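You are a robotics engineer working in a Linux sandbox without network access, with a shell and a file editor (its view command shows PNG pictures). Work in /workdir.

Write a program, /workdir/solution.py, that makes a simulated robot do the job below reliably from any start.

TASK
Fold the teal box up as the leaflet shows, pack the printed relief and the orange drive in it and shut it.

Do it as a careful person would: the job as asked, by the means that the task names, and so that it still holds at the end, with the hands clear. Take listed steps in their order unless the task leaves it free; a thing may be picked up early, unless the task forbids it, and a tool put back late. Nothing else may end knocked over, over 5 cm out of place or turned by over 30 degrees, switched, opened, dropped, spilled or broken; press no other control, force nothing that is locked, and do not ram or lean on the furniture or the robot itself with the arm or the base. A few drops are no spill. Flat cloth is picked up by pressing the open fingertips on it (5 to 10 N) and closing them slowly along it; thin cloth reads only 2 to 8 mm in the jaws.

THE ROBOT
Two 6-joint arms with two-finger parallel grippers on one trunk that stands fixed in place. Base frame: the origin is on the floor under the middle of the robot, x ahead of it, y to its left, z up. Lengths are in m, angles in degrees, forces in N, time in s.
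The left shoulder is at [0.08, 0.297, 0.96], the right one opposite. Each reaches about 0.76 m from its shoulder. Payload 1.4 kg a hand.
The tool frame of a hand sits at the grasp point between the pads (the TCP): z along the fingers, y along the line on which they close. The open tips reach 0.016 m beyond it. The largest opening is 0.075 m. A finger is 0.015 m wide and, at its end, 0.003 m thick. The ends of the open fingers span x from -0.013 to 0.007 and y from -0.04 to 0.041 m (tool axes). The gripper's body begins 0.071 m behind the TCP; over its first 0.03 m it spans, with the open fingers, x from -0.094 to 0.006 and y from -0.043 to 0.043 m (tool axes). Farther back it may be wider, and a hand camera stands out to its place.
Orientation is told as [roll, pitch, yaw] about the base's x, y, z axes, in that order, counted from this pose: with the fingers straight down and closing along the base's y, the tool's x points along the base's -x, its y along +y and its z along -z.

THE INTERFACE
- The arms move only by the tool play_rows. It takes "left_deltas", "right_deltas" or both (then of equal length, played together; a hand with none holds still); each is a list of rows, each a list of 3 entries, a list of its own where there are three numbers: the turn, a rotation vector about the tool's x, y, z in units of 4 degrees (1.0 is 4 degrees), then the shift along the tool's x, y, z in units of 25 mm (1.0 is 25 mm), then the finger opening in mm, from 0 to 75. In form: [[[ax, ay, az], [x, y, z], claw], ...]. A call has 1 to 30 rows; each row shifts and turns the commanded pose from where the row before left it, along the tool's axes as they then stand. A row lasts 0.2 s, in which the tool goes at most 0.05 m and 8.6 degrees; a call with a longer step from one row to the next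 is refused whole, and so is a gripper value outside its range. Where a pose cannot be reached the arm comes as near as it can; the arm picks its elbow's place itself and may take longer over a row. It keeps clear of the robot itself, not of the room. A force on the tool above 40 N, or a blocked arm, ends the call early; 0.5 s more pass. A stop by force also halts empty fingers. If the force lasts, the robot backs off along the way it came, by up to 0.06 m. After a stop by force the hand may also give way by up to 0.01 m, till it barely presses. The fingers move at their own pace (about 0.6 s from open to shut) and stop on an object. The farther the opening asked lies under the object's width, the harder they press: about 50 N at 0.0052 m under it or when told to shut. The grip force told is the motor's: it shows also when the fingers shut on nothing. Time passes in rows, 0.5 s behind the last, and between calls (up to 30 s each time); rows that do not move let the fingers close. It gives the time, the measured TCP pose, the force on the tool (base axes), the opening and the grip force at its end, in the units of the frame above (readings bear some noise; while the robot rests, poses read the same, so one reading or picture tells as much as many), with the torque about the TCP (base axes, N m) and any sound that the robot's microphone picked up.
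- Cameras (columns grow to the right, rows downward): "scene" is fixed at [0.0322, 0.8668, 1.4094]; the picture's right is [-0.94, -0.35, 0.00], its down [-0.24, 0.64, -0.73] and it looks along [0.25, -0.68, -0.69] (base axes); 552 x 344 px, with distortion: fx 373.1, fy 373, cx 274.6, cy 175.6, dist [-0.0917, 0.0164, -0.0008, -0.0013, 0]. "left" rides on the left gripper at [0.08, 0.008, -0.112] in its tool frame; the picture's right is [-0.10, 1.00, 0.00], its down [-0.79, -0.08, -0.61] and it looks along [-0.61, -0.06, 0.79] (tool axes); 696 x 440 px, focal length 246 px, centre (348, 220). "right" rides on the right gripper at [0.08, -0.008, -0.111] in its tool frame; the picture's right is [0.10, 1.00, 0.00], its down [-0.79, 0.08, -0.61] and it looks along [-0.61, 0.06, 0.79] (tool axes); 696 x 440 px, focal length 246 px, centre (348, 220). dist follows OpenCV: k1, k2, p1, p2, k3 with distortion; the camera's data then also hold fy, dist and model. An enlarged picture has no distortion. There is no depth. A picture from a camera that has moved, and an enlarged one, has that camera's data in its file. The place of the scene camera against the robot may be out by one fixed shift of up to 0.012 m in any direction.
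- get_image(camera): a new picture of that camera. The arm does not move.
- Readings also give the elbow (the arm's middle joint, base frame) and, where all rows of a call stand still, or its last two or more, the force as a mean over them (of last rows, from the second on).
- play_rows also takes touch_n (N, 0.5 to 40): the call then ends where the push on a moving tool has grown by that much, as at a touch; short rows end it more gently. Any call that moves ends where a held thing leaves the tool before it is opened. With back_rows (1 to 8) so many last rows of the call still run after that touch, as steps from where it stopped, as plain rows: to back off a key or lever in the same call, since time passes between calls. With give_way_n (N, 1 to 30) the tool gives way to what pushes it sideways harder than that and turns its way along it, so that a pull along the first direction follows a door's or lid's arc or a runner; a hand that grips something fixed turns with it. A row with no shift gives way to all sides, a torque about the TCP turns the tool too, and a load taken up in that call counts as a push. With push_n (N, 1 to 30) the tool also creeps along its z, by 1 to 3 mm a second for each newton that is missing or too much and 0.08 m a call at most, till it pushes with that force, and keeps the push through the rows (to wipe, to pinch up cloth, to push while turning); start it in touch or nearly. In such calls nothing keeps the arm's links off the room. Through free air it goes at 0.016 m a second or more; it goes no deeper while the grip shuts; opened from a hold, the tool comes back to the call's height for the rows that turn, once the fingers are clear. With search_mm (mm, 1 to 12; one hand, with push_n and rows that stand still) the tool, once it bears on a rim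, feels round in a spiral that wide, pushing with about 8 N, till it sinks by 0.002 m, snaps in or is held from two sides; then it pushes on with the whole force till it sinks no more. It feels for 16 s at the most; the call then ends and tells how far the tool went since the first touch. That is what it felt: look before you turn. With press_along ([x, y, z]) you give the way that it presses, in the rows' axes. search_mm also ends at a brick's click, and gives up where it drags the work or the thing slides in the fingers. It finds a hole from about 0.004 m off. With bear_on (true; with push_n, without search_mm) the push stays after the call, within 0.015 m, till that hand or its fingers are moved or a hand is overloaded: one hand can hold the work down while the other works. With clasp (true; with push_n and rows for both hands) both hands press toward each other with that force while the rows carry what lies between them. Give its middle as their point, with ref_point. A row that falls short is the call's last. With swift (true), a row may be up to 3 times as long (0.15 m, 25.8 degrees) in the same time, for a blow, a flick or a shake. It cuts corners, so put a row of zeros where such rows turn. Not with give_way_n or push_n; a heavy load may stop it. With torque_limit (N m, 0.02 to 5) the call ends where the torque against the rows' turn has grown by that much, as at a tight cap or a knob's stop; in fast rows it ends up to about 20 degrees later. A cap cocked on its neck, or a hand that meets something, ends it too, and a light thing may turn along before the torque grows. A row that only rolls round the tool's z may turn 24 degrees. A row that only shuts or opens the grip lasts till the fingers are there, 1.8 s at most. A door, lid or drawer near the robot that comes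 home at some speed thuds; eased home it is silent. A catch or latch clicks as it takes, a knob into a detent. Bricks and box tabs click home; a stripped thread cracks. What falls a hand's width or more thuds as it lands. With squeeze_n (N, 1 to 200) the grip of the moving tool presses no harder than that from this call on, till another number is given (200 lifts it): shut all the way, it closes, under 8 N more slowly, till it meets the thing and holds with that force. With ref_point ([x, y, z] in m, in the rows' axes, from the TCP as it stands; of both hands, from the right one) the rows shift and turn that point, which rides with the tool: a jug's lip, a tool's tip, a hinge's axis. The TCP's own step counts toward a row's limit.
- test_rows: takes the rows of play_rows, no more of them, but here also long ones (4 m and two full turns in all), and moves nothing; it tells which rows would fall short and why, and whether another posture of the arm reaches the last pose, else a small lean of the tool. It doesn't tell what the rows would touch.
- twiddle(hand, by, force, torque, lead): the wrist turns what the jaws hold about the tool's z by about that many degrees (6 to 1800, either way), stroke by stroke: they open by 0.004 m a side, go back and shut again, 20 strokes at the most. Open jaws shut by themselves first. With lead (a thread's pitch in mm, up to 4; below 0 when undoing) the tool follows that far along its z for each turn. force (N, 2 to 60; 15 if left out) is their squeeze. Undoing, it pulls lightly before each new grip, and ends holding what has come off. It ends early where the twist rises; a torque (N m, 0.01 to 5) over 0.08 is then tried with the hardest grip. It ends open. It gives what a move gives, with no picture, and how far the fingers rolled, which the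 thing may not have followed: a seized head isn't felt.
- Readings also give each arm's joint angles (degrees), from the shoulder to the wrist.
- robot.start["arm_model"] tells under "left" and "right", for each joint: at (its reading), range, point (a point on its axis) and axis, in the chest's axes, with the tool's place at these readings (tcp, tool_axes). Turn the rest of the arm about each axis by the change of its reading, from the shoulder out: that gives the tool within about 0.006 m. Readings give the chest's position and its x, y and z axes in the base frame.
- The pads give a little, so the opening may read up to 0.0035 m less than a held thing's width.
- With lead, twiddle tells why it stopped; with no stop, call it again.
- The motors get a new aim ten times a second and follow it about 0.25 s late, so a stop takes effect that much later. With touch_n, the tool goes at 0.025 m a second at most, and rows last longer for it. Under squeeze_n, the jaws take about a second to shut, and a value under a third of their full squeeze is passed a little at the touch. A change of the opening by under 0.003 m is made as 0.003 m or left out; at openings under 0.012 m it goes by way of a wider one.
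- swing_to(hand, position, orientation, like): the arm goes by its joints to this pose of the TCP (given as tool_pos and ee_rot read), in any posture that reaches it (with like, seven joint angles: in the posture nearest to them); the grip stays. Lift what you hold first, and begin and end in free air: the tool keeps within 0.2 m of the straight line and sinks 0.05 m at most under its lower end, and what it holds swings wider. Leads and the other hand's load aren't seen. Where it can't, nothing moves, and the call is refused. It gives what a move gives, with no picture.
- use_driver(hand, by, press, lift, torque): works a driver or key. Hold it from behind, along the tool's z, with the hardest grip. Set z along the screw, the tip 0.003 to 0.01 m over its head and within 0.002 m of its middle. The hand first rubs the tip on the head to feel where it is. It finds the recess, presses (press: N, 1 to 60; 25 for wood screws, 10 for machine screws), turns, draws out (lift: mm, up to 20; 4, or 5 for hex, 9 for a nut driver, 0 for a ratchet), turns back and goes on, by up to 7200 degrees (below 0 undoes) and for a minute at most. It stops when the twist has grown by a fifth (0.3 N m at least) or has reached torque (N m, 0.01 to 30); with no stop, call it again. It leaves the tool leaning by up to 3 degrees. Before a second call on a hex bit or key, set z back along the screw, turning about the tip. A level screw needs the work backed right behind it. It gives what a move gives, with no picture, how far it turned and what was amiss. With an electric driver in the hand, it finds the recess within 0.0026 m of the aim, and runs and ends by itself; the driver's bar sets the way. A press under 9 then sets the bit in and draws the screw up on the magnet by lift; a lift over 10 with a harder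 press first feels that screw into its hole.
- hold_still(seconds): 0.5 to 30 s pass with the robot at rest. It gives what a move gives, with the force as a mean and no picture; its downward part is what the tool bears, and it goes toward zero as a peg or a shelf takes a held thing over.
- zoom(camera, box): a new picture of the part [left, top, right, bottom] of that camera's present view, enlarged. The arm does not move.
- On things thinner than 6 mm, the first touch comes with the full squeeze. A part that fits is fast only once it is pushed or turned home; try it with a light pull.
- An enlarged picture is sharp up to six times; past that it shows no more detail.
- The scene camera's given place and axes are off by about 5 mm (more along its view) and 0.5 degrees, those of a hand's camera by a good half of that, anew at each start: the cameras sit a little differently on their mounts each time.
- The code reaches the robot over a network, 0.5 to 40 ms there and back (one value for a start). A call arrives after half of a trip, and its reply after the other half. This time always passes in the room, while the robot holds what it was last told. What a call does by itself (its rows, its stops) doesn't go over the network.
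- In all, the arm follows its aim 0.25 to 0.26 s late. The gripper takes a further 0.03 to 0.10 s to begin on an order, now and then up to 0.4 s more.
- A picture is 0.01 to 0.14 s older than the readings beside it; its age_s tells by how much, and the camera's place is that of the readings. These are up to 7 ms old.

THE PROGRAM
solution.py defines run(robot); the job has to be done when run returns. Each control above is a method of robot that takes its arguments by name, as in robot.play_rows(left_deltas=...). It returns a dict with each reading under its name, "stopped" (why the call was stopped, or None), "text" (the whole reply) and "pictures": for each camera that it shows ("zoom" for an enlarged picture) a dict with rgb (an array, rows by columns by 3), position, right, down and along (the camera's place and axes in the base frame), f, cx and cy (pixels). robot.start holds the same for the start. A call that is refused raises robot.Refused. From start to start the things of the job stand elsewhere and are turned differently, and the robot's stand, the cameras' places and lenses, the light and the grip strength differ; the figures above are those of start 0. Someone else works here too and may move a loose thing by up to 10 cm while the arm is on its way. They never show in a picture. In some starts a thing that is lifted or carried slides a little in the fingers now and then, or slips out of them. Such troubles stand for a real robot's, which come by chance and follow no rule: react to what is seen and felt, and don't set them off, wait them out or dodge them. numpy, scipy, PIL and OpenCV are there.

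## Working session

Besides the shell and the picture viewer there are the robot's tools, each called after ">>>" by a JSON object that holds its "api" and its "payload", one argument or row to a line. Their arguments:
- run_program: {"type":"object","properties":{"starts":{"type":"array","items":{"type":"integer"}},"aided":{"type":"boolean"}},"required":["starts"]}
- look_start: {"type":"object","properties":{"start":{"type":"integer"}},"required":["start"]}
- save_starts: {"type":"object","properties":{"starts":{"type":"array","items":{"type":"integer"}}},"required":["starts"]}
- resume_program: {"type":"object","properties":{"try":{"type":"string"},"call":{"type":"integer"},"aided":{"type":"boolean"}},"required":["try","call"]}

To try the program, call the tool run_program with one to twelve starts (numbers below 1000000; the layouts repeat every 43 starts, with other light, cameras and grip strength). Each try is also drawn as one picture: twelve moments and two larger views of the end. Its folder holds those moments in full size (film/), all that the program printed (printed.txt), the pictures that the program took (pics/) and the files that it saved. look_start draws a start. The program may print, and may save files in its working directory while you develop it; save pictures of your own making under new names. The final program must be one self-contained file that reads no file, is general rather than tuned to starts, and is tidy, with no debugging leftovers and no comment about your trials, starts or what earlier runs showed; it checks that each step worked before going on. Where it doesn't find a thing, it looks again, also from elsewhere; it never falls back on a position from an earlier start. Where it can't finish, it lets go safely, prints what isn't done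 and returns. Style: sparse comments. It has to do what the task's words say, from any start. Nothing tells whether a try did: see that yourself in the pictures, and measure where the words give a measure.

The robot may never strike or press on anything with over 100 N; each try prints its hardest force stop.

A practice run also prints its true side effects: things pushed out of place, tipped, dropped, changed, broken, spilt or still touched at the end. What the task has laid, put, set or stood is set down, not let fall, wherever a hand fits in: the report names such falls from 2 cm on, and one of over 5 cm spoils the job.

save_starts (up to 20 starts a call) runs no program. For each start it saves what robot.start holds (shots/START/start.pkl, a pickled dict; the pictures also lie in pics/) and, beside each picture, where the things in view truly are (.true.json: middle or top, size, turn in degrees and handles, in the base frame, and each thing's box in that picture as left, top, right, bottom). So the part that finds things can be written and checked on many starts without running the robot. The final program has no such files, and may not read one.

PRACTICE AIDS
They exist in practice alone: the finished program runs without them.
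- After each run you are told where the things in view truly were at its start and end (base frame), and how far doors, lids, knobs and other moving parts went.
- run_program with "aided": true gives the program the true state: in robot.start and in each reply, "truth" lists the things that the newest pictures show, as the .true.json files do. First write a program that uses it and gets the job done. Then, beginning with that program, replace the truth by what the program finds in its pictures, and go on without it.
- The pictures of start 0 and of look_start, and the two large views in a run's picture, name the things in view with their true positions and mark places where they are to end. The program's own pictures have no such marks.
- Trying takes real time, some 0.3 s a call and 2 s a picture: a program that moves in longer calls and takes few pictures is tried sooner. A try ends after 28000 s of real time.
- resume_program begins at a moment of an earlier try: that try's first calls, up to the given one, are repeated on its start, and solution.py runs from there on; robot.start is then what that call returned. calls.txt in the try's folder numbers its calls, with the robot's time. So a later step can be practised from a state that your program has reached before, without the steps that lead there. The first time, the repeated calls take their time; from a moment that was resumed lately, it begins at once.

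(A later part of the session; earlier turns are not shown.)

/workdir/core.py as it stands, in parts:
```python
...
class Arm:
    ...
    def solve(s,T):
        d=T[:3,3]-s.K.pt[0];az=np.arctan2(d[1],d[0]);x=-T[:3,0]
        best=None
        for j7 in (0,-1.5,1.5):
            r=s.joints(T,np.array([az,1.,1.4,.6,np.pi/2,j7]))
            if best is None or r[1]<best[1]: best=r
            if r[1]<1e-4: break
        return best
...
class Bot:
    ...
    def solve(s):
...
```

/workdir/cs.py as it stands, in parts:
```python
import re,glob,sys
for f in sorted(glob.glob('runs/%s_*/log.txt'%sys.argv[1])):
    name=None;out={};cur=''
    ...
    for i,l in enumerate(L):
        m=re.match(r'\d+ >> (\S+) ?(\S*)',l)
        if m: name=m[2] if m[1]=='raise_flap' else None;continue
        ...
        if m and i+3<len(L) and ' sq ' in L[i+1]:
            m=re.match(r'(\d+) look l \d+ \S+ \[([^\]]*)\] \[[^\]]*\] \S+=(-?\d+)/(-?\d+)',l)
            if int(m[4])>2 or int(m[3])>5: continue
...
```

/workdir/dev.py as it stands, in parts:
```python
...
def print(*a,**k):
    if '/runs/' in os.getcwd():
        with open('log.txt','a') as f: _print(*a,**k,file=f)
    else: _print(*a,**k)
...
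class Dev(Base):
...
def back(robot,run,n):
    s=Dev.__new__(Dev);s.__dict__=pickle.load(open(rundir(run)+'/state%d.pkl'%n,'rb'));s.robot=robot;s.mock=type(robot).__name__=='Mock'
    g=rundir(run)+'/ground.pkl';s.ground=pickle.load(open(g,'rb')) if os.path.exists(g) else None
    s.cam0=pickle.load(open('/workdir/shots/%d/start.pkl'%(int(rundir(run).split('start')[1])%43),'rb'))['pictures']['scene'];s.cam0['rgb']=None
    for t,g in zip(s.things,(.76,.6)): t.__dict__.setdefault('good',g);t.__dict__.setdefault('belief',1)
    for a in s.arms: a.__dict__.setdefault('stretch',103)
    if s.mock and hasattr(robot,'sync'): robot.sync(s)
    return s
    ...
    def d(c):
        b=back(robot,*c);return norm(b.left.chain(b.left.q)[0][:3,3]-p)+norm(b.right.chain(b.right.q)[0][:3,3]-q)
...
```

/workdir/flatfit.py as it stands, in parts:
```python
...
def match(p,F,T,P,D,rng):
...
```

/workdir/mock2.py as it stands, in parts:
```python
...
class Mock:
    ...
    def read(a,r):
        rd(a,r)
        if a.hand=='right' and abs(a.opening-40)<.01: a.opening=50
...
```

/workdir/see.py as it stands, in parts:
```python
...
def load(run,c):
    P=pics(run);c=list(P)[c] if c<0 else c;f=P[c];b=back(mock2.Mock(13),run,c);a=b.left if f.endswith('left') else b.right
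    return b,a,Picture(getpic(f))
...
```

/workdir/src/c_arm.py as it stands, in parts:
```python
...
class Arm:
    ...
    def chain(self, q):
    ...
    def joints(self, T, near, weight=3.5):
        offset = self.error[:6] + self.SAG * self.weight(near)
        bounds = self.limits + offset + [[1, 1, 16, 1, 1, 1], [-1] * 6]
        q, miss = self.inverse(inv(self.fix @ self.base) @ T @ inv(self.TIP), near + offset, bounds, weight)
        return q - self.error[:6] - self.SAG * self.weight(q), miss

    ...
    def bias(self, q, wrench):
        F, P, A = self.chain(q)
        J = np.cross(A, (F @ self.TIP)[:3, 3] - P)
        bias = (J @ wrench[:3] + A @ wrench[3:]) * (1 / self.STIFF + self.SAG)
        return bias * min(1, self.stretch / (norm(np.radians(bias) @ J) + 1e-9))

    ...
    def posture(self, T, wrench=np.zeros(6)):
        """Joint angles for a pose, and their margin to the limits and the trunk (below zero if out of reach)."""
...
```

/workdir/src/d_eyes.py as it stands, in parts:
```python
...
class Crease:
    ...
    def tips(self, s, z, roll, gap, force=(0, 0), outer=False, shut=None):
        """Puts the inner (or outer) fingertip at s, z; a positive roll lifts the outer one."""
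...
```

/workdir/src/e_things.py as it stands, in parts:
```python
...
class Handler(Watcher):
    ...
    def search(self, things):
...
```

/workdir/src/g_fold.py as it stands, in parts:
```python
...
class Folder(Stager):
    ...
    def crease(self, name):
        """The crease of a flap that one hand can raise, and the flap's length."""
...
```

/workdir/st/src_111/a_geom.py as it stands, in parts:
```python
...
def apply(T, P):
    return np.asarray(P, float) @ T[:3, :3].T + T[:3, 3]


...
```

View /workdir/v/m.png

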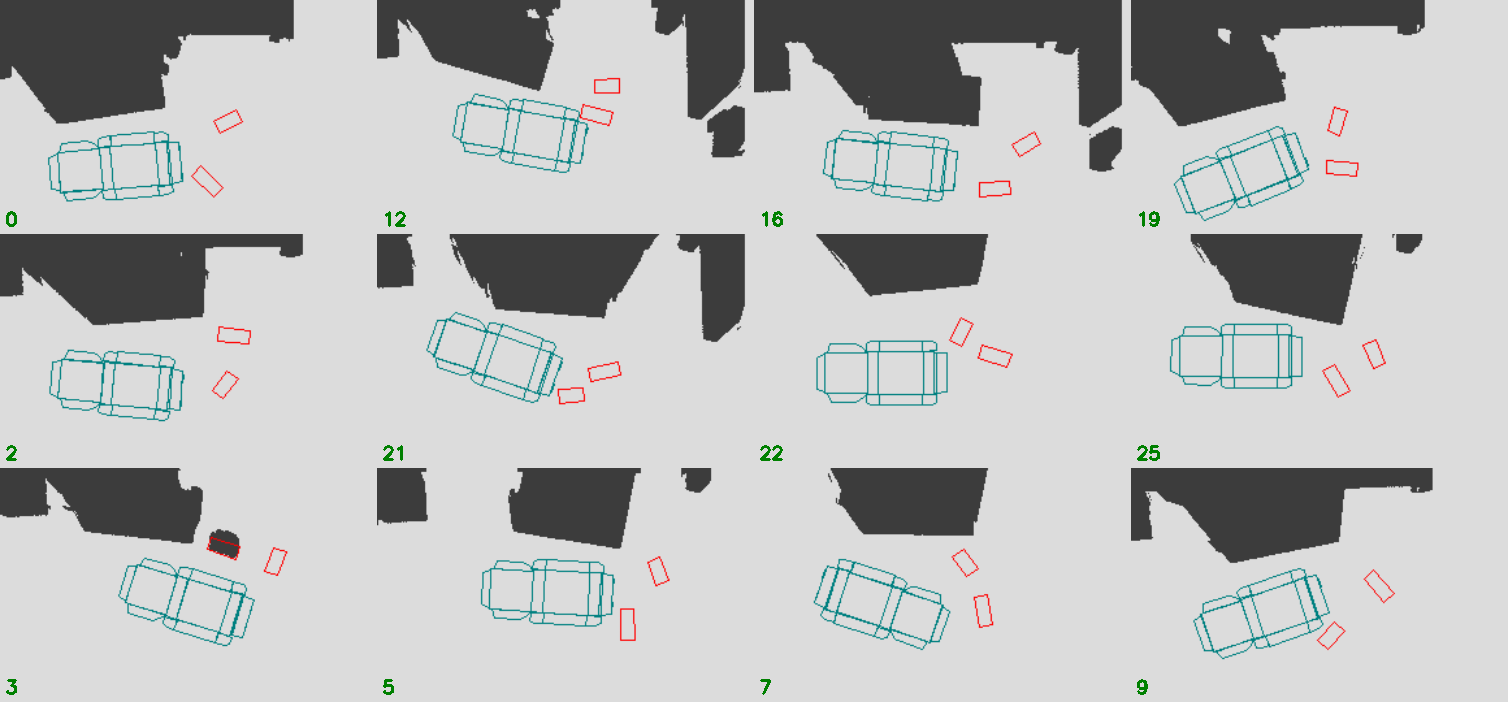

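```bash
cd /workdir; for f in runs/1{07,11,19}_*/log.txt; do grep -B2 "STOP.*\(passed its limit\|blocked\)" $f | cut -c1-110 | sed "s|^|$(echo $f | cut -d/ -f2 | sed s/_start/:/) |" | grep -v "^[^ ]* --"; done; grep -v "sight\|spy" runs/119_start5/log.txt | sed -n '/^571 STOP/,/raise_flap flap/p' | cut -c1-130; grep -v "sight\|spy" runs/119_start25/log.txt | sed -n '/>> roll_over/,/>> crease_lid/p' | cut -c1-150
```

```text
107:13 486 roll in [-13.4   3.3] out [26.5 21.6] F [-6.5  0.2 24.2] gap 43.9 12 w-=39
107:13 490 look l 109 0.85 [378.4 145.3   0.3] [-7.6 -1.7 -0.7] w-=15/15
107:13 495 STOP stopped in row 12 (left hand): the force on the tool passed its limit at 40 N (the readings are from 
107:15 163 >> raise_flap side- t=249
107:15 167 look l 164 0.89 [372.3 140.1  -1.3] [ 4.3  1.1 -0.3] s-=0/0 be+=0/-7 fe+=0/-6
107:15 173 STOP stopped in row 6 (left hand): the force on the tool passed its limit at 40 N (the readings are from a
107:15 524 roll in [-18.7   4.7] out [14.1 18.6] F [ 2.2  0.6 15.1] gap 35.6 0 
107:15 528 look l 119 0.89 [405.8 152.1   3.5] [ 5.8  4.1 -0.5] w+=3/0
107:15 533 STOP stopped in row 7 (left hand): the force on the tool passed its limit at 40 N (the readings are from a
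107:19 310 look l 272 0.84 [367.8 149.6  -3.4] [-15.2   0.6   0.6] fe-=0/-11
107:19 310 >> tuck_ears t=514
107:19 326 STOP stopped in row 2 (right hand): the force on the tool passed its limit at 40 N (the readings are from 
107:20 408 roll in [-32.8   3.4] out [15.8 21.3] F [ 0.3 -1.  22.3] gap 51.8 0 fe-=88 fro=78 top=74 s+=84 fe+=88
107:20 413 look l 263 0.82 [400.8 144.3   2.3] [-1.2 -5.7 -0.7] fro=45/43 top=78/74 inn=0/7
107:20 416 STOP stopped in row 9 (left hand): the force on the tool passed its limit at 40 N (the readings are from a
107:23 730 spy relief 0.66 1.00 [587.  55.  96.] [ 70. 336. -37.]
107:23 730 >> pull relief t=1155
107:23 732 STOP stopped in row 2 (right hand): the force on the tool passed its limit at 40 N (the readings are from 
107:7 353 >> raise_flap side+ t=481
107:7 357 look l 231 0.87 [371.1 139.2   0.9] [-17.9   0.2  -0.1] s+=8/10
107:7 362 STOP stopped in row 12 (left hand): the force on the tool passed its limit at 40 N (the readings are from 
107:9 1134 clamp in [-5.7  4.3] out [2.9 4.8] F [-1.5 -2.7  1.1] gap 8.6 47 fro=91 top=57 inn=122
107:9 1135 eased in [-5.9  4.4] out [3.  4.5] F [-1.8 -0.5 15. ] gap 8.9 13 top=60 inn=120
107:9 1136 STOP stopped in row 8 (left hand): the force on the tool passed its limit at 40 N (the readings are from 
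111:12 176 roll in [-29.1   4.3] out [16.1 28.5] F [-2.8 -0.9 24.3] gap 51.3 0 s-=76
111:12 181 look l 168 0.95 [371.3 132.2  -3.3] [12.3  0.2 -0.3] s-=38/40
111:12 186 STOP stopped in row 11 (left hand): the force on the tool passed its limit at 40 N (the readings are from 
111:12 608 roll in [-12.2   4.6] out [21.9 19.8] F [ 4.  -0.7 13.9] gap 37.3 0 w+=12
111:12 612 look l 111 0.85 [401.8 136.6  -4.2] [14.8  4.6 -0.2] w+=12/12
111:12 617 STOP stopped in row 12 (left hand): the force on the tool passed its limit at 40 N (the readings are from 
111:19 164 >> raise_flap side- t=237
111:19 168 look l 157 0.88 [364.8 141.9  -0.6] [-14.2   0.9   0.4] s-=0/0 be+=0/-11 fe+=0/-11
111:19 173 STOP stopped in row 4 (left hand): the force on the tool passed its limit at 40 N (the readings are from a
111:21 174 look l 179 0.86 [376.4 142.   -0.5] [-13.6  -2.    0.5] s+=80/80
111:21 180 overfold in [-58.9   0.9] out [-22.6  19.4] F [ 2.3 -0.8 16.6] gap 40.8 3 s+=136 fe+=-4 be+=-4
111:21 181 STOP stopped in row 4 (left hand): the force on the tool passed its limit at 40 N (the readings are from a
111:22 104 over in [-28.1   2.3] out [-5.  15.1] F [ 1.6  2.5 18.5] gap 26.4 0 s+=119
111:22 109 look l 175 0.82 [390.9 143.5   0.8] [ 9.9 -3.5 -0.2] s+=68/70
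111:22 115 STOP stopped in row 7 (left hand): the force on the tool passed its limit at 40 N (the readings are from a
111:22 221 overfold in [-49.5   3.7] out [-13.9  23.7] F [-2.  -0.4 18.7] gap 40.8 0 s-=126
111:22 222 more in [-48.3   3.8] out [-16.5  20.8] F [-0.1  0.3 18.1] gap 36.0 0 s-=135 be-=-2 fe-=-2
111:22 223 STOP stopped in row 5 (left hand): the force on the tool passed its limit at 40 N (the readings are from a
111:25 358 look l 215 0.83 [389.2 154.4  -0.1] [ 8.2 -1.6  0.9] top=85/79
111:25 358 >> raise_front t=576
111:25 364 STOP stopped in row 9 (left hand): the force on the tool passed its limit at 40 N (the readings are from a
111:29 473 >> raise_flap wing- t=789
111:29 477 look l 134 0.89 [367.2 145.9   2. ] [-24.8   2.9  -1. ] w-=8/0
111:29 482 STOP stopped in row 9 (left hand): the force on the tool passed its limit at 40 N (the readings are from a
119:16 233 look l 187 0.99 [326.5 138.4  -1.6] [-16.5  -0.6  -0.6] s+=3/1
119:16 238 sq in [-16.8   2.4] out [39.5  0.3] F [ 8.1 -0.6 20.8] gap 56.3 15 
119:16 239 STOP stopped in row 4 (left hand): the force on the tool passed its limit at 40 N (the readings are from a
119:21 122 look l 153 0.89 [361.  154.9  -0.8] [-14.   -2.1   0.2] s+=0/1
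119:21 127 sq in [-20.7   2.2] out [40.1 -0.6] F [ 7.1 -1.4 19.5] gap 60.8 12 
119:21 128 STOP stopped in row 2 (left hand): the force on the tool passed its limit at 40 N (the readings are from a
119:25 260 ear 0 0 be-=93 fe+=150 s+=84
119:25 264 look r 104 0.78 [392.7 137.7   0.6] [ 8.7 -2.3  0.6] fe+=86/86 fe-=0/-11
119:25 266 STOP stopped in row 2 (right hand): the force on the tool passed its limit at 40 N (the readings are from 
119:5 539 over in [-37.6   2.7] out [-15.3  14.5] F [ 5.   1.1 10.4] gap 25.2 0 w+=115
119:5 544 look l 111 0.89 [347.5 132.5   2.9] [-21.5   1.5  -0.1] w+=67/67
119:5 550 STOP stopped in row 6 (left hand): the force on the tool passed its limit at 40 N (the readings are from a
119:5 562 >> raise_flap wing+ t=869
119:5 566 look l 102 0.86 [333.8 128.1   6.6] [-22.2   0.1  -0.4] w+=66/67
119:5 571 STOP stopped in row 5 (left hand): the force on the tool passed its limit at 40 N (the readings are from a
571 STOP stopped in row 5 (left hand): the force on the tool passed its limit at 40 N (the readings are from after the stop); the 
Trouble: a move was cut short: stopped in row 5 (left hand): the force on the tool passed its limit at 40 N (the readings are from
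571 >> recover t=882
581 look l 221 0.78 [327.1 123.5  10.1] [-20.9  -1.5   0.1] 
581 >> crease_lid t=896
583 >> drag [380. 140.   0.] t=898
596 look l 244 0.87 [379.2 139.    0.4] [-20.8  -2.    0.4] 
596 >> raise_flap wing+ t=918
600 look l 107 0.87 [378.5 140.7   0.1] [-21.5  -0.3   0.1] w+=66/67
606 overfold in [-57.7   0.8] out [-27.9   7.7] F [ 1.4  1.4 17.7] gap 30.6 0 w+=162
611 look l 92 0.80 [372.7 140.3   0.6] [-22.3   0.3  -0.4] w+=97/97
611 >> raise_flap wing- t=947
615 look l 127 0.93 [372.7 139.1   0.5] [-22.3  -0.9  -0.5] w-=0/1
621 sq in [-18.1   2.8] out [27.  -0.2] F [-3.8  1.3 24. ] gap 45.2 15 w+=97
622 roll in [-3.6  2. ] out [30.1 18.3] F [-5.6  1.1 21.4] gap 37.4 9 w-=36
626 look l 118 0.93 [370.2 138.    0.1] [-24.8  -1.   -0.9] w-=13/14
631 sq in [-30.1  -0.1] out [34.5 -0.5] F [-0.3  1.1 19.9] gap 64.6 8 w-=15
632 roll in [-37.2   4.9] out [ 7.6 28.7] F [ 0.8  0.4 22.9] gap 50.7 7 w-=70
637 look l 118 0.93 [370.5 137.9   0.3] [-23.5  -1.1  -0.7] w-=34/36
642 sq in [-34.4   0.6] out [27.8  0.3] F [ 2.4  1.1 15.8] gap 62.2 8 w-=38
643 roll in [-42.5   4.2] out [-3.  24.8] F [ 0.6  0.7 22.9] gap 44.5 0 w-=94
644 over in [-40.6   4.4] out [-16.9  17.1] F [ 0.4  1.9 23.4] gap 26.9 2 w-=122
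649 look l 111 0.90 [370.3 138.1   0.4] [-23.7  -0.9  -0.6] w-=71/72
655 overfold in [-51.5   1.2] out [-19.3   8.2] F [-1.2  0.8 21.5] gap 33.0 2 w-=156
660 look l 96 0.83 [369.5 138.6   0.4] [-23.5  -0.4  -0.6] w-=93/93
660 >> raise_flap flap t=1028
468 >> roll_over t=750
470 up in [-42.7  85.6] out [ 0.9 24.4] F [-0.9 -9.1  1.1] gap 75.2 0 s-=80 fe-=112 fro=93 top=63 fe+=113
471 151.26144282274458 in [-31.2  62.6] out [ 1.6 26. ] F [-1.1 -3.6 -0.9] gap 49.2 2 fe+=110
472 170 in [-35.1  54.7] out [ 2.1 27. ] F [-1.9 -1.9  1.3] gap 46.4 0 s-=82 top=68 inn=7 fe+=112 s+=82
474 185 in [-34.   41.1] out [ 3.8 19.4] F [-1.2 -2.6  4.1] gap 43.6 0 s-=92 fe-=110 fro=91 top=89 inn=9 fe+=109 s+=92
475 200 in [-33.9  40.7] out [ 2.6 22.4] F [-0.9 -1.9  9.4] gap 40.8 2 
479 215 in [-33.   39.2] out [ 1. 24.] F [ 0.  -3.4 12.8] gap 37.2 13 fe-=107 top=85 inn=20 fe+=106
483 228 in [-27.7  39.6] out [ 1.1 24. ] F [-1.6 -3.7 11.8] gap 32.8 13 fe-=105 inn=24 fe+=105
484 STOP stopped in row 4 (right hand): the held thing left the tool; the commanded pose is now the measured one
489 low in [-27.7  34.1] out [ 2.7 33.2] F [-2.6 -3.5 16.2] gap 30.4 0 fe-=94 fro=86 top=90 inn=32 fe+=94
Trouble: the inner wall does not come down
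489 >> recover t=773
499 look l 260 0.73 [401.6 145.4   0.2] [9.6 0.4 1.2] s-=79/88 top=74/82 inn=0/16
499 >> build_front t=791
511 look l 205 0.76 [401.4 145.6   0. ] [9.4 0.6 1. ] fro=56/56 top=80/82 inn=20/16 s-=81/88
511 >> raise_front t=807
519 look r 154 0.87 [404.  145.6   0.1] [12.   0.6  1.1] 
519 >> roll_over t=820
521 up in [-48.2  75.4] out [ 1.8 25.9] F [-0.8 -9.2  1.1] gap 70.4 2 s-=88 fro=91 top=74 inn=16 fe+=98 s+=86
525 175 in [-37.9  51. ] out [-0.1 27.7] F [ 0.2 -2.5 -1.9] gap 44.4 2 
529 185 in [-35.6  36.9] out [ 3.3 15.4] F [-0.4 -1.   3.6] gap 44.4 0 s-=90 fe-=90 fro=83 top=88 inn=27 fe+=89 s+=90
530 200 in [-32.9  32.8] out [ 2.8 15.8] F [-0.9 -1.6  5.3] gap 39.6 2 top=85 inn=38
531 215 in [-30.4  22.1] out [2.  9.3] F [0.3 0.  3.9] gap 34.8 0 fro=88 top=98
532 228 in [-28.2  18.8] out [0.6 5.9] F [ 0.8 -0.1  4. ] gap 31.6 2 inn=46
533 low in [-29.6   3.4] out [2.4 3.7] F [-2.3 -4.8  4.8] gap 32.0 5 inn=49
534 clamp in [-7.7  3.6] out [0.7 3.7] F [0.4 1.1 2.4] gap 8.4 60 s-=88 fro=90 top=72 inn=108
535 eased in [-7.5  4.7] out [1.3 4.7] F [ 1.2  0.9 13.2] gap 8.8 16 top=74 inn=106
536 SOUND click, click
539 look r 184 0.88 [403.  147.5   0.4] [10.   1.5  0.4] fro=90/89 top=83/83 inn=96/96
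540 >> crease_lid t=849
```

```bash
cd /workdir; cat src/h_front.py; cat runs/1{07,11,19}_*/log.txt | grep " look " | awk '{s=$5; b=int(s*10); c[b]++} END{for(k in c) print k/10, c[k]}' | sort -n; cat runs/1{11,19}_*/log.txt | grep " look " | awk '$5<0.56' | cut -c1-140 | head -40
```

```text
from g_fold import *


def on_front(front, top, inner, r, off=0):
    """A point of the inner wall, r from its hinge, across the front crease."""
    return [0, 1.5] + 42.9 * ray(front) + 6.8 * ray(front + top) + r * ray(front + top + inner) + off * ray(front + top + inner - 90)


class Builder(Folder):
    """Raises the front wall and rolls the inner wall over the ears."""

    def front_need(self, lean=12):
        c = Crease(self, self.right, [0, -86.6], [0, -1], -1, lean)
        way = [c.tips(-45, 72, -45, 70), c.tips(-7, 10, 0, 10, (0, -20)), c.tips(-7, 80, 0, 0), c.tips(30, 130, -45, 70)]
        return self.need(c.arm, way, corners((-15, 15), (-190,), (0,)))

    def chains(self, least):
        """The shapes that the front wall may have taken, the locked one last."""
        open_ones = combinations(front=range(least, 80, 6), top=(40, 55, 70, 85), inner=(5, 25, 45))
        return open_ones + combinations(front=(90,), top=(83,), inner=(96,))

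    def raise_front(self):
        """Bends the front wall, with the creased inner wall standing on it, until it stays half up."""
        c, late = Crease(self, self.left, [-12, -86.6], [0, -1], -1), 0
        for _ in range(9):
            front, top = self.angle('front'), self.angle('top')
            if front > min(45 + 2 * self.setbacks, 50) - 1.5 * late:
                return
            # The outer finger has to come down clear of the leaning inner wall.
            length = 42.9 + 6.8 * cos(top)
            d = np.clip(69 - max(length * cos(front), on_front(front, top, self.angle('inner'), 43, 3)[0]), 5, 36)
            self.go(c.arm, c.tips(-d, 90, 0, 75))
            self.pinch(c, d, length, front, 96, 6, 28 if front < 27 else min(21 + 2 * late, 28))
            late += front > 35
            self.go(c.arm, raised(c.arm.goal, 80), c.tips(-30, 100, 0, 75))
            self.look(c.arm, combinations(front=range(0, 66, 3), top=(top - 8, top, top + 8)))
        raise Trouble('the front wall does not stay up')

    def anchor(self, c):
        """The outer fingertip lies against the upright wall, which tells where the box is."""
        self.box, c.lead = self.box @ pose((c.where()[1, 0] - 1.5) * c.way), np.zeros(2)

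    def work_to(self, c, s, z, *how, within=1.5):
        """Takes the outer tip to a place on the wall, leading the command until it arrives."""
        for _ in range(4):
            self.go(c.arm, c.tips(*([s, z] + c.lead), *how, outer=True), pace=5)
            miss = c.where()[1] - [s, z]
            if abs(miss[0]) < within and miss[1] < 5:
                break
            c.lead = np.clip(c.lead - [1.2, 0.8] * miss, [-12, -9], [12, 0])

    def roll_over(self, c, r=31):
        """The outer finger stands the wall up, the inner one brings the inner wall down over the ears."""
        arm, front, curl = c.arm, self.angle('front'), self.angle('top', 'inner')

        def foot(front, height):
            return [0, 1.5] + height * ray(front) + 1.5 * ray(front - 90)

        def astride(front, height, slope):
            bend = min(slope - front, 90)
            span = foot(front, height) - on_front(front, bend, slope - front - bend, r, 1.5)
            return *foot(front, height), min(atan2(span[1], span[0]), 0), norm(span)

        self.clicks, start = 0, foot(front, 26) + [5, -5]
        roll, gap = (-45, 70) if curl > 90 else (-55, 75)
        self.go(arm, *[c.tips(*(start + back * ray(90 + roll)), roll, gap, outer=True) for back in (85, 14)])
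        self.settle(arm, 2.5)
        self.go(arm, c.tips(*start, roll, gap, outer=True),
                *[c.tips(*foot(a, 26), roll, gap, (a - front) / 7 * ray(a + 90), outer=True) for a in np.linspace(front, 80, 4)],
                *[c.tips(-4, 26, roll, gap, (-6.5, 0), outer=True)] * 3, pace=6, squeeze_n=35)
        self.note(c, 'up')
        if c.where()[1, 1] > 38 or abs(c.where()[1, 0]) > 14:
            raise Trouble('the front wall does not stand up')
        self.anchor(c)
        for height, slope, force in ((26, min(78 + curl, 175), (-6, 0)), (24, 170, (-3, -3)), (20, 185, (-1, -6)), (16, 200, (-1, -7)),
                                     (13, 215, (-1, -7)), (8, 228, (-1, -6))):
            if slope >= min(78 + curl, 175):
                self.work_to(c, *astride(87, height, slope), force)
                self.note(c, slope)

    def clamp(self, c):
        """Closes the jaws low down on both walls. Rolling the hand lifts the tabs over the floor toward their slots."""
        arm = c.arm

        def low(roll, gap, shut=None, press=2):
            return c.tips(1.5 + c.lead[0], 3.5, roll, gap, (0, -press), outer=True, shut=shut)

        self.work_to(c, 1.5, 3, 0, 31, (0, -5), within=2.5)
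        self.note(c, 'low')
        if arm.opening > 39 or c.where()[1, 1] > 16:
            raise Trouble('the inner wall does not come down')
        self.go(arm, *[low(0, gap, gap - 2) for gap in (27, 23, 19, 15, 12, 10)], *[low(0, 10, 0)] * 3, squeeze_n=55)
        self.note(c, 'clamp')
        for _ in range(4):
            if arm.opening > 11.5:
                self.go(arm, *[low(roll, arm.opening, 0) for roll in (-4, -8, -12, -12)])
                self.note(c, 'lift')
            if arm.opening > 11.5:
                gap = arm.opening + 3.5
                self.go(arm, *[low(roll, gap, None, 5) for roll in (-12, -12, -6, 0, 1, 1)], *[low(0, gap - 5, 0)] * 5)
                self.note(c, 'again')
        self.anchor(c)
        if self.clicks < 2:
            self.go(arm, *[low(0, 10, 0, press) for press in (2, 2, 6, 10, 14, 14, 14)], squeeze_n=14)
            self.note(c, 'eased')
        self.go(arm, c.tips(-8, 4, 0, arm.opening), *[c.tips(-18, 6, 0, 30)] * 3, c.tips(-18, 70, 0, 30))

    def seat(self, arm, u):
        """Presses on the wall's top, so that the tabs click into their slots."""
        self.pin(arm, u, -82, 20, 8, height=45)
        self.note(None, 'seat %s' % apply(inv(self.box), arm.tip()[:3, 3]))
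        self.lift(arm, 85)

    def fold_front(self):
        arm = self.right
        self.lift(arm, 120)
        self.park(arm)
        if 'front' in self.angles:
            self.travel(self.left, Crease(self, self.left, [-12, -86.6], [0, -1], -1).tips(-30, 110, 0, 75))
            self.look(self.left, self.chains(0))
        if self.angles.setdefault('front', 0) < 10:
            self.angles['top'] = self.angle('top') + self.angles.pop('inner', 0)
            self.raise_flap('top', 79, 76, 145, 3)
        self.raise_front()
        self.stage(self.front_need())
        lean = next((k for k in (0, 6, 12) if arm.margin(*[moved(self.box, p) for p in self.front_need(k)[1]]) > 10), 18)
        c, seats = Crease(self, arm, [0, -86.6], [0, -1], -1, lean), [-40, 40, 0]
        self.pin(self.left, 0, 70, 19, 18, 24, 3)
        self.travel(arm, c.tips(85, 95, -35, 52))
        self.look(arm)
        for _ in range(7):
            if self.angle('front') < 80:
                self.roll_over(c)
                self.clamp(c)
                self.angles.update({'front ear+': 90, 'front ear-': 90, 'side+': 88, 'side-': 88})
            else:
                self.seat(arm, seats.pop())
            self.go(arm, c.tips(20, 100, -20, 52))
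            self.look(arm, self.chains(36))
            if self.angle('front') > 80:
                self.angles.update(front=89.5, top=83, inner=96)
                if self.clicks >= 2 or not seats:
                    self.lift(self.left, 100)
                    return
        raise Trouble('the front wall does not lock')
0.4 5
0.5 51
0.6 157
0.7 275
0.8 1076
0.9 667
1 2
155 look l 97 0.46 [368.6 156.5  -0.9] [29.6 -7.5  0.1] s+=109/4
709 look r 221 0.54 [381.9 139.8  -1.5] [13.9 -3.2 -0.5] 
837 look r 101 0.54 [397.7 129.9  -0.4] [15.7 -0.1  0.6] lid=60/61 be-=94/89 fla=59/75 top=83/91 inn=96/88
884 look r 141 0.48 [417.2 127.5 -27.3] [ 8.2 -3.5  0.7] lid=69/69 fla=58/76 top=83/94 inn=96/85
780 look r 222 0.55 [372.  140.4   0.9] [-21.    2.4  -0.1] top=83/94 inn=96/85
169 look l 93 0.45 [382.8 138.8  -2.1] [24.8 -9.2 -0.1] s+=107/1
187 look l 116 0.47 [339.8 148.4  -1.8] [-18.2   0.4   0.2] s+=110/1
244 look l 123 0.53 [339.8 148.   -1.9] [-18.2   0.    0.1] s+=116/1
283 look l 123 0.55 [339.7 147.9  -1.9] [-18.3  -0.1   0.1] s+=115/1
311 look l 120 0.54 [340.  148.   -1.9] [-18.    0.    0.1] s+=115/1
335 look l 121 0.51 [340.1 148.   -2. ] [-17.9   0.    0. ] s+=115/1
349 look l 127 0.54 [340.5 148.   -1.8] [-17.5   0.    0.2] s+=115/1
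363 look l 123 0.53 [340.2 147.8  -1.9] [-17.8  -0.2   0.1] s+=115/1
391 look l 125 0.55 [340.5 148.6  -1.7] [-17.5   0.6   0.3] s+=114/1
404 look l 129 0.55 [340.4 147.7  -1.9] [-17.6  -0.3   0.1] s+=114/1
416 look l 125 0.53 [340.2 147.9  -1.8] [-17.8  -0.1   0.2] s+=115/1
429 look l 126 0.54 [340.2 147.7  -1.9] [-17.8  -0.3   0.1] s+=115/1
```

```bash
cd /workdir; cat > /tmp/q.py <<'E'
import sys,re;sys.path.insert(0,'/workdir')
from dev import *
for run in ('119','111'):
 for f in sorted(glob.glob('runs/%s_*'%run)):
    L=open(f+'/log.txt').read().split('\n');name=None;seen=set()
    for i,l in enumerate(L):
        m=re.match(r'\d+ >> (\S+) ?(\S*)',l)
        if m: name=m[2] if m[1]=='raise_flap' else None;continue
        if name in('side+','wing+') and ' sq ' in l and name not in seen:
            seen.add(name);n=int(l.split()[0]);d=pickle.load(open(f+'/state%d.pkl'%(n+1 if 0 else n),'rb'));a=d['left']
            e=pickle.load(open(f+'/state%d.pkl'%(n+1),'rb'))['left']
            sent=a.meant+a.trim+a.bias(a.meant,a.wrench) if hasattr(a,'stretch') else a.meant+a.trim+Arm.bias(type('X',(),dict(chain=a.chain,TIP=a.TIP,STIFF=a.STIFF,SAG=a.SAG,stretch=103))(),a.meant,a.wrench)
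            out=[]
            for err in (0,1):
                F,P,A=a.chain(a.q+err*a.error[:6]);J=np.c_[np.cross(A,(F@a.TIP)[:3,3]-P),A]
                out.append(np.linalg.solve(J,a.STIFF*(sent-a.q))[:3])
            r=next(x for x in L[i+1:] if ' roll ' in x or 'STOP' in x)
            print(f[5:].replace('start',''),name,'x=%.0f e3=%.1f'%(d['box'][0,3],a.error[3]),'read',a.force[::2],'model',out[0][::2],'true',out[1][::2],'%.2f'%(out[1][0]/out[1][2]),r[9:26],re.search(r'\] \S+=(-?\d+)/(-?\d+)',next(x for x in L[i:]+['x look ] a=0/0'] if ' look ' in x and '=' in x))[2])
E
python3 /tmp/q.py
```

```text
119_0 side+ x=352 e3=-1.4 read [ 8.  23.6] model [-12.6 -22.5] true [-12.5 -22.5] 0.55 n [-17.5   3.2] o 9
119_0 wing+ x=382 e3=-1.4 read [ 8.  23.5] model [ -8.5 -23.1] true [ -8.3 -23.1] 0.36 in [-19.3   2.2]  9
119_12 side+ x=383 e3=-3.7 read [ 8.  23.1] model [-15.8 -22.5] true [-15.4 -22.7] 0.68 in [-14.7   3.9]  7
119_12 wing+ x=378 e3=-3.7 read [ 7.  24.2] model [  0.1 -23.4] true [  0.5 -23.4] -0.02 in [-17.1   2.6]  5
119_16 side+ x=323 e3=3.0 read [ 6.8 20.6] model [-10.7 -22.1] true [-10.7 -22.1] 0.49 n [-43.4   1.8] o 0
119_19 side+ x=356 e3=2.3 read [ 8.4 22.3] model [-13.3 -22.2] true [-13.2 -22.3] 0.59 in [-43.2   0.7]  5
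119_19 wing+ x=361 e3=2.3 read [10.  20.5] model [ -6. -22.] true [ -5.9 -22.2] 0.27 in [-47.4   1.5]  7
119_2 side+ x=382 e3=-1.6 read [ 7.6 22.4] model [-11.9 -22.5] true [-11.6 -22.7] 0.51 n [-14.5   5. ] o 8
119_2 wing+ x=396 e3=-1.6 read [ 7.8 21.4] model [ -5.2 -22.4] true [ -4.8 -22.5] 0.21 in [-20.8   5.1]  9
119_21 side+ x=388 e3=2.6 read [ 8.8 20.8] model [ -1.9 -21.3] true [ -1.7 -21.4] 0.08 in [-39.5   2. ]  1
119_22 side+ x=387 e3=-3.2 read [ 6.9 23.7] model [ -9.2 -22.6] true [ -8.8 -22.7] 0.39 n [-17.6   5.1] o 5
119_22 wing+ x=380 e3=-3.2 read [ 8.5 23.4] model [ -6.2 -23. ] true [ -5.8 -23. ] 0.25 in [-16.3   3.6]  5
119_25 side+ x=390 e3=-2.3 read [ 6.2 21.3] model [-21.2 -22.3] true [-20.9 -22.6] 0.93 n [-16.6   3.7] o 9
119_25 wing+ x=402 e3=-2.3 read [ 6.5 23.8] model [-16.3 -22.3] true [-16.  -22.5] 0.71 in [-21.    2.5]  9
119_3 side+ x=384 e3=-0.5 read [ 7.5 22.7] model [ -1.7 -22.8] true [ -1.5 -22.8] 0.07 n [-23.6   3.3] o 0
119_3 wing+ x=366 e3=-0.5 read [ 9.  23.1] model [ -8.  -22.9] true [ -7.8 -23. ] 0.34 in [-22.2   2.6]  9
119_5 side+ x=392 e3=3.5 read [ 7.1 19.6] model [ -0.5 -21.1] true [ -0.5 -21.2] 0.02 n [-35.    2.5] o 6
119_5 wing+ x=379 e3=3.5 read [ 9.5 18.3] model [ -5.2 -20.6] true [ -5.1 -20.7] 0.25 in [-45.9   2.2]  4
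119_7 side+ x=380 e3=3.6 read [ 8.5 20.4] model [ -3.7 -20.5] true [ -3.7 -20.5] 0.18 in [-45.7   0.9]  0
119_9 side+ x=378 e3=-3.0 read [ 9.1 24.2] model [  4.1 -23.2] true [  4.4 -23.1] -0.19 n [-16.8   5.7] o 10
119_9 wing+ x=404 e3=-3.0 read [ 7.7 23.1] model [-19.9 -22.4] true [-19.6 -22.7] 0.87 in [-12.6   6.7]  10
111_12 side+ x=383 e3=-3.7 read [ 4.  24.3] model [ -2.9 -22.3] true [ -2.6 -22.4] 0.12 n [-14.9   6.4] o 0
111_12 wing+ x=397 e3=-3.7 read [ 3.2 23.2] model [ -7.8 -22.3] true [ -7.4 -22.4] 0.33 in [-16.    5.1]  0
111_16 side+ x=320 e3=3.0 read [ 5.6 22.7] model [ -3.6 -22.6] true [ -3.7 -22.7] 0.16 n [-18.7   1.8] o 5
111_16 wing+ x=348 e3=3.0 read [ 7.1 22.6] model [ -3.7 -22.4] true [ -3.8 -22.5] 0.17 in [-14.8   4.3]  0
111_19 side+ x=369 e3=2.3 read [ 5.3 22.7] model [ -6.1 -22. ] true [ -6.1 -22. ] 0.28 in [-15.9   1.5]  9
111_19 wing+ x=371 e3=2.3 read [ 6.8 21.2] model [ -7.4 -21.2] true [ -7.3 -21.3] 0.34 in [-15.6   3.1]  10
111_21 side+ x=387 e3=2.6 read [ 5.5 20.6] model [  4.8 -20.8] true [  4.9 -20.8] -0.24 in [-14.6   3.8]  3
111_21 wing+ x=410 e3=2.6 read [ 5.1 19.5] model [ -5.3 -20.3] true [ -5.1 -20.4] 0.25 in [-14.7   3.8]  0
111_22 side+ x=391 e3=-3.1 read [ 5.2 23.9] model [ -3.2 -22.5] true [ -2.8 -22.5] 0.12 n [-16.8   5.2] o 3
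111_22 wing+ x=432 e3=-3.1 read [ 5.1 22.9] model [  2.2 -22.5] true [  2.7 -22.4] -0.12 in [-15.6   4.5]  0
111_25 side+ x=388 e3=-2.3 read [ 4.8 21.1] model [-10.7 -22.2] true [-10.3 -22.4] 0.46 n [-13.5   5.1] o 8
111_25 wing+ x=392 e3=-2.3 read [ 4.7 22.6] model [ -2.1 -22.7] true [ -1.7 -22.7] 0.08 in [-15.5   3.9]  10
111_26 side+ x=409 e3=1.3 read [ 2.7 21.8] model [-54. -22.] true [-54.1 -22.8] 2.37 in [-10.7   3.4]  4
111_26 wing+ x=377 e3=1.3 read [ 2.9 21.2] model [  5.9 -22. ] true [  6.2 -21.9] -0.29 in [-17.9   4.2]  0
111_27 side+ x=427 e3=-3.0 read [ 1.2 23.4] model [-25.4 -23.4] true [-25.4 -23.7] 1.07 n [-14.1   5.3] o 0
111_27 wing+ x=430 e3=-3.0 read [ 4.7 23. ] model [  3.  -22.8] true [  3.2 -22.8] -0.14 in [-15.9   3.8]  0
111_28 side+ x=372 e3=-0.1 read [ 6.4 23.1] model [ -8.4 -22.3] true [ -8.3 -22.3] 0.37 n [-12.4   5.3] o 7
111_28 wing+ x=420 e3=-0.1 read [ 3.9 21.3] model [-16.6 -20.9] true [-16.5 -20.9] 0.79 in [-15.2   4.7]  0
111_29 side+ x=384 e3=3.8 read [ 6.6 20.5] model [ -4.8 -20.2] true [ -4.7 -20.3] 0.23 n [-13.7   4. ] o 7
111_29 wing+ x=371 e3=3.8 read [ 5.9 20.9] model [ -7.8 -20.8] true [ -7.6 -21. ] 0.36 in [-15.4   2.6]  7
111_30 side+ x=392 e3=-0.7 read [ 4.  22.2] model [ -6.4 -22.3] true [ -6.1 -22.4] 0.27 n [-14.9   5.4] o 11
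111_30 wing+ x=387 e3=-0.7 read [ 4.6 23. ] model [ -8.9 -22.3] true [ -8.7 -22.4] 0.39 in [-14.6   3.6]  10
111_31 side+ x=388 e3=-0.3 read [ 4.8 22.9] model [ -4.7 -22.3] true [ -4.4 -22.3] 0.20 n [-13.2   6.2] o 6
111_31 wing+ x=419 e3=-0.3 read [ 5.7 22.6] model [  3.  -22.7] true [  3.3 -22.6] -0.15 in [-15.5   5.9]  0
```

```bash
cd /workdir; cat > /tmp/q.py <<'E'
import sys,re;sys.path.insert(0,'/workdir')
from dev import *
class R: start={}
def static(a,T,gap,W,off,true):
    q,_=a.joints(T,a.posture(T)[0]);e=a.error[:6]
    F,P,A=a.chain(q+true*e);J=np.cross(A,(F@a.TIP)[:3,3]-P)
    bias=(J@W[:3]+A@W[3:])/a.STIFF;sent=q+bias
    def pt(q):
        F,P,A=a.chain(q+e);p=apply(F@a.TIP,[0,off,0]);return p,np.cross(A,p-P)
    p0=pt(q)[0]
    def r(x):
        p,J=pt(x[:6]);return np.r_[p-p0,(a.STIFF*(sent-x[:6])-J@x[6:])/100]
    x=least_squares(r,np.r_[q,W[:3]]).x
    return x[6:],x[:6]-q
for st in (12,22,25,0,3,19,21,16,7,5):
    n=next(int(l.split()[0]) for l in open('runs/119_start%d/log.txt'%st) if '>> raise_flap side+' in l)
    b=back(R,(119,st),n+4);a=b.left
    for name in('side+','wing+'):
        c,L=b.crease(name);T,gap,W=c.tips(-17,3,10,55,(-9,-23));off=-27.5*np.sign(T[:3,1]@c.way)
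        print(st,name,'e',a.error[1:6],*static(a,T,gap,W,off,0),static(a,T,gap,W,off,1)[0])
E
python3 /tmp/q.py
```

```text
12 side+ e [-0.8  0.1 -3.7  0.8  0.3] [ -7.4  -0.2 -23.2] [-0.  -0.1  0.1 -0.1 -0.1 -0.1] [ -9.    0.3 -23. ]
12 wing+ e [-0.8  0.1 -3.7  0.8  0.3] [ -7.4   0.9 -23.3] [ 0.2 -0.1  0.1 -0.1  0.3 -0. ] [ -9.    0.3 -23. ]
22 side+ e [-0.9 -0.2 -3.2 -1.3  1.1] [ -7.6  -1.1 -23.3] [-0.2 -0.1  0.1 -0.1 -0.5  0.1] [ -9.   -0.1 -23. ]
22 wing+ e [-0.9 -0.2 -3.2 -1.3  1.1] [ -7.3   0.1 -23.1] [-0.  -0.1  0.1 -0.1 -0.1  0.1] [ -9.   -0.1 -23. ]
25 side+ e [-0.7 -0.2 -2.3  0.3  3.2] [ -8.1  -0.7 -23.2] [-0.1 -0.   0.1 -0.  -0.2 -0.1] [ -9.   -0.3 -23. ]
25 wing+ e [-0.7 -0.2 -2.3  0.3  3.2] [ -7.7   0.1 -23.2] [ 0.1 -0.1  0.1 -0.1  0.2 -0.1] [ -9.   -0.3 -23. ]
0 side+ e [-0.2 -0.5 -1.4 -0.6 -5.1] [ -8.   -0.2 -23.1] [-0.1 -0.1  0.1 -0.1 -0.1  0.1] [ -9.    0.3 -23. ]
0 wing+ e [-0.2 -0.5 -1.4 -0.6 -5.1] [ -8.5   0.4 -23. ] [ 0.  -0.   0.  -0.   0.1  0.1] [ -9.    0.3 -23. ]
3 side+ e [-0.7  0.2 -0.5  0.4 -2.3] [ -8.5  -0.1 -23.1] [ 0.  -0.   0.  -0.   0.1  0. ] [ -9.  -0. -23.]
3 wing+ e [-0.7  0.2 -0.5  0.4 -2.3] [ -8.8   0.2 -23.2] [ 0.1 -0.  -0.   0.   0.1  0. ] [ -9.  -0. -23.]
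19 side+ e [-0.5  0.6  2.3 -0.4 -2.7] [ -9.6   0.4 -23.1] [ 0.1  0.1 -0.1  0.1  0.1  0.1] [ -9.    0.1 -23. ]
19 wing+ e [-0.5  0.6  2.3 -0.4 -2.7] [ -9.9  -0.3 -23. ] [-0.1  0.1 -0.1  0.1 -0.2  0. ] [ -9.    0.1 -23. ]
21 side+ e [-0.7  0.2  2.6 -0.3  2.8] [ -9.9   0.3 -23.1] [ 0.   0.1 -0.1  0.1  0.  -0. ] [ -9.   0. -23.]
21 wing+ e [-0.7  0.2  2.6 -0.3  2.8] [ -9.6  -0.3 -23. ] [-0.1  0.1 -0.1  0.1 -0.2 -0. ] [ -9.   0. -23.]
16 side+ e [-0.1  0.4  3.   0.4  2.2] [-10.1   0.8 -22.9] [ 0.1  0.1 -0.1  0.1  0.2 -0. ] [ -9.    0.1 -23. ]
16 wing+ e [-0.1  0.4  3.   0.4  2.2] [-10.   -0.2 -22.9] [-0.1  0.1 -0.1  0.1 -0.1 -0.1] [ -9.    0.1 -23. ]
7 side+ e [-0.3  0.   3.6  0.9  3. ] [-10.2   0.9 -22.9] [ 0.2  0.1 -0.1  0.1  0.3 -0.1] [ -9.    0.1 -23. ]
7 wing+ e [-0.3  0.   3.6  0.9  3. ] [ -9.9  -0.  -23. ] [-0.   0.1 -0.1  0.1 -0.  -0.1] [ -9.    0.1 -23. ]
5 side+ e [-0.6  0.7  3.5 -0.8 -1.3] [-10.1   0.1 -23.1] [ 0.   0.1 -0.1  0.1  0.1  0.1] [ -9.   -0.3 -23. ]
5 wing+ e [-0.6  0.7  3.5 -0.8 -1.3] [-10.3  -0.9 -23. ] [-0.2  0.1 -0.1  0.2 -0.3  0. ] [ -9.   -0.3 -23. ]
```

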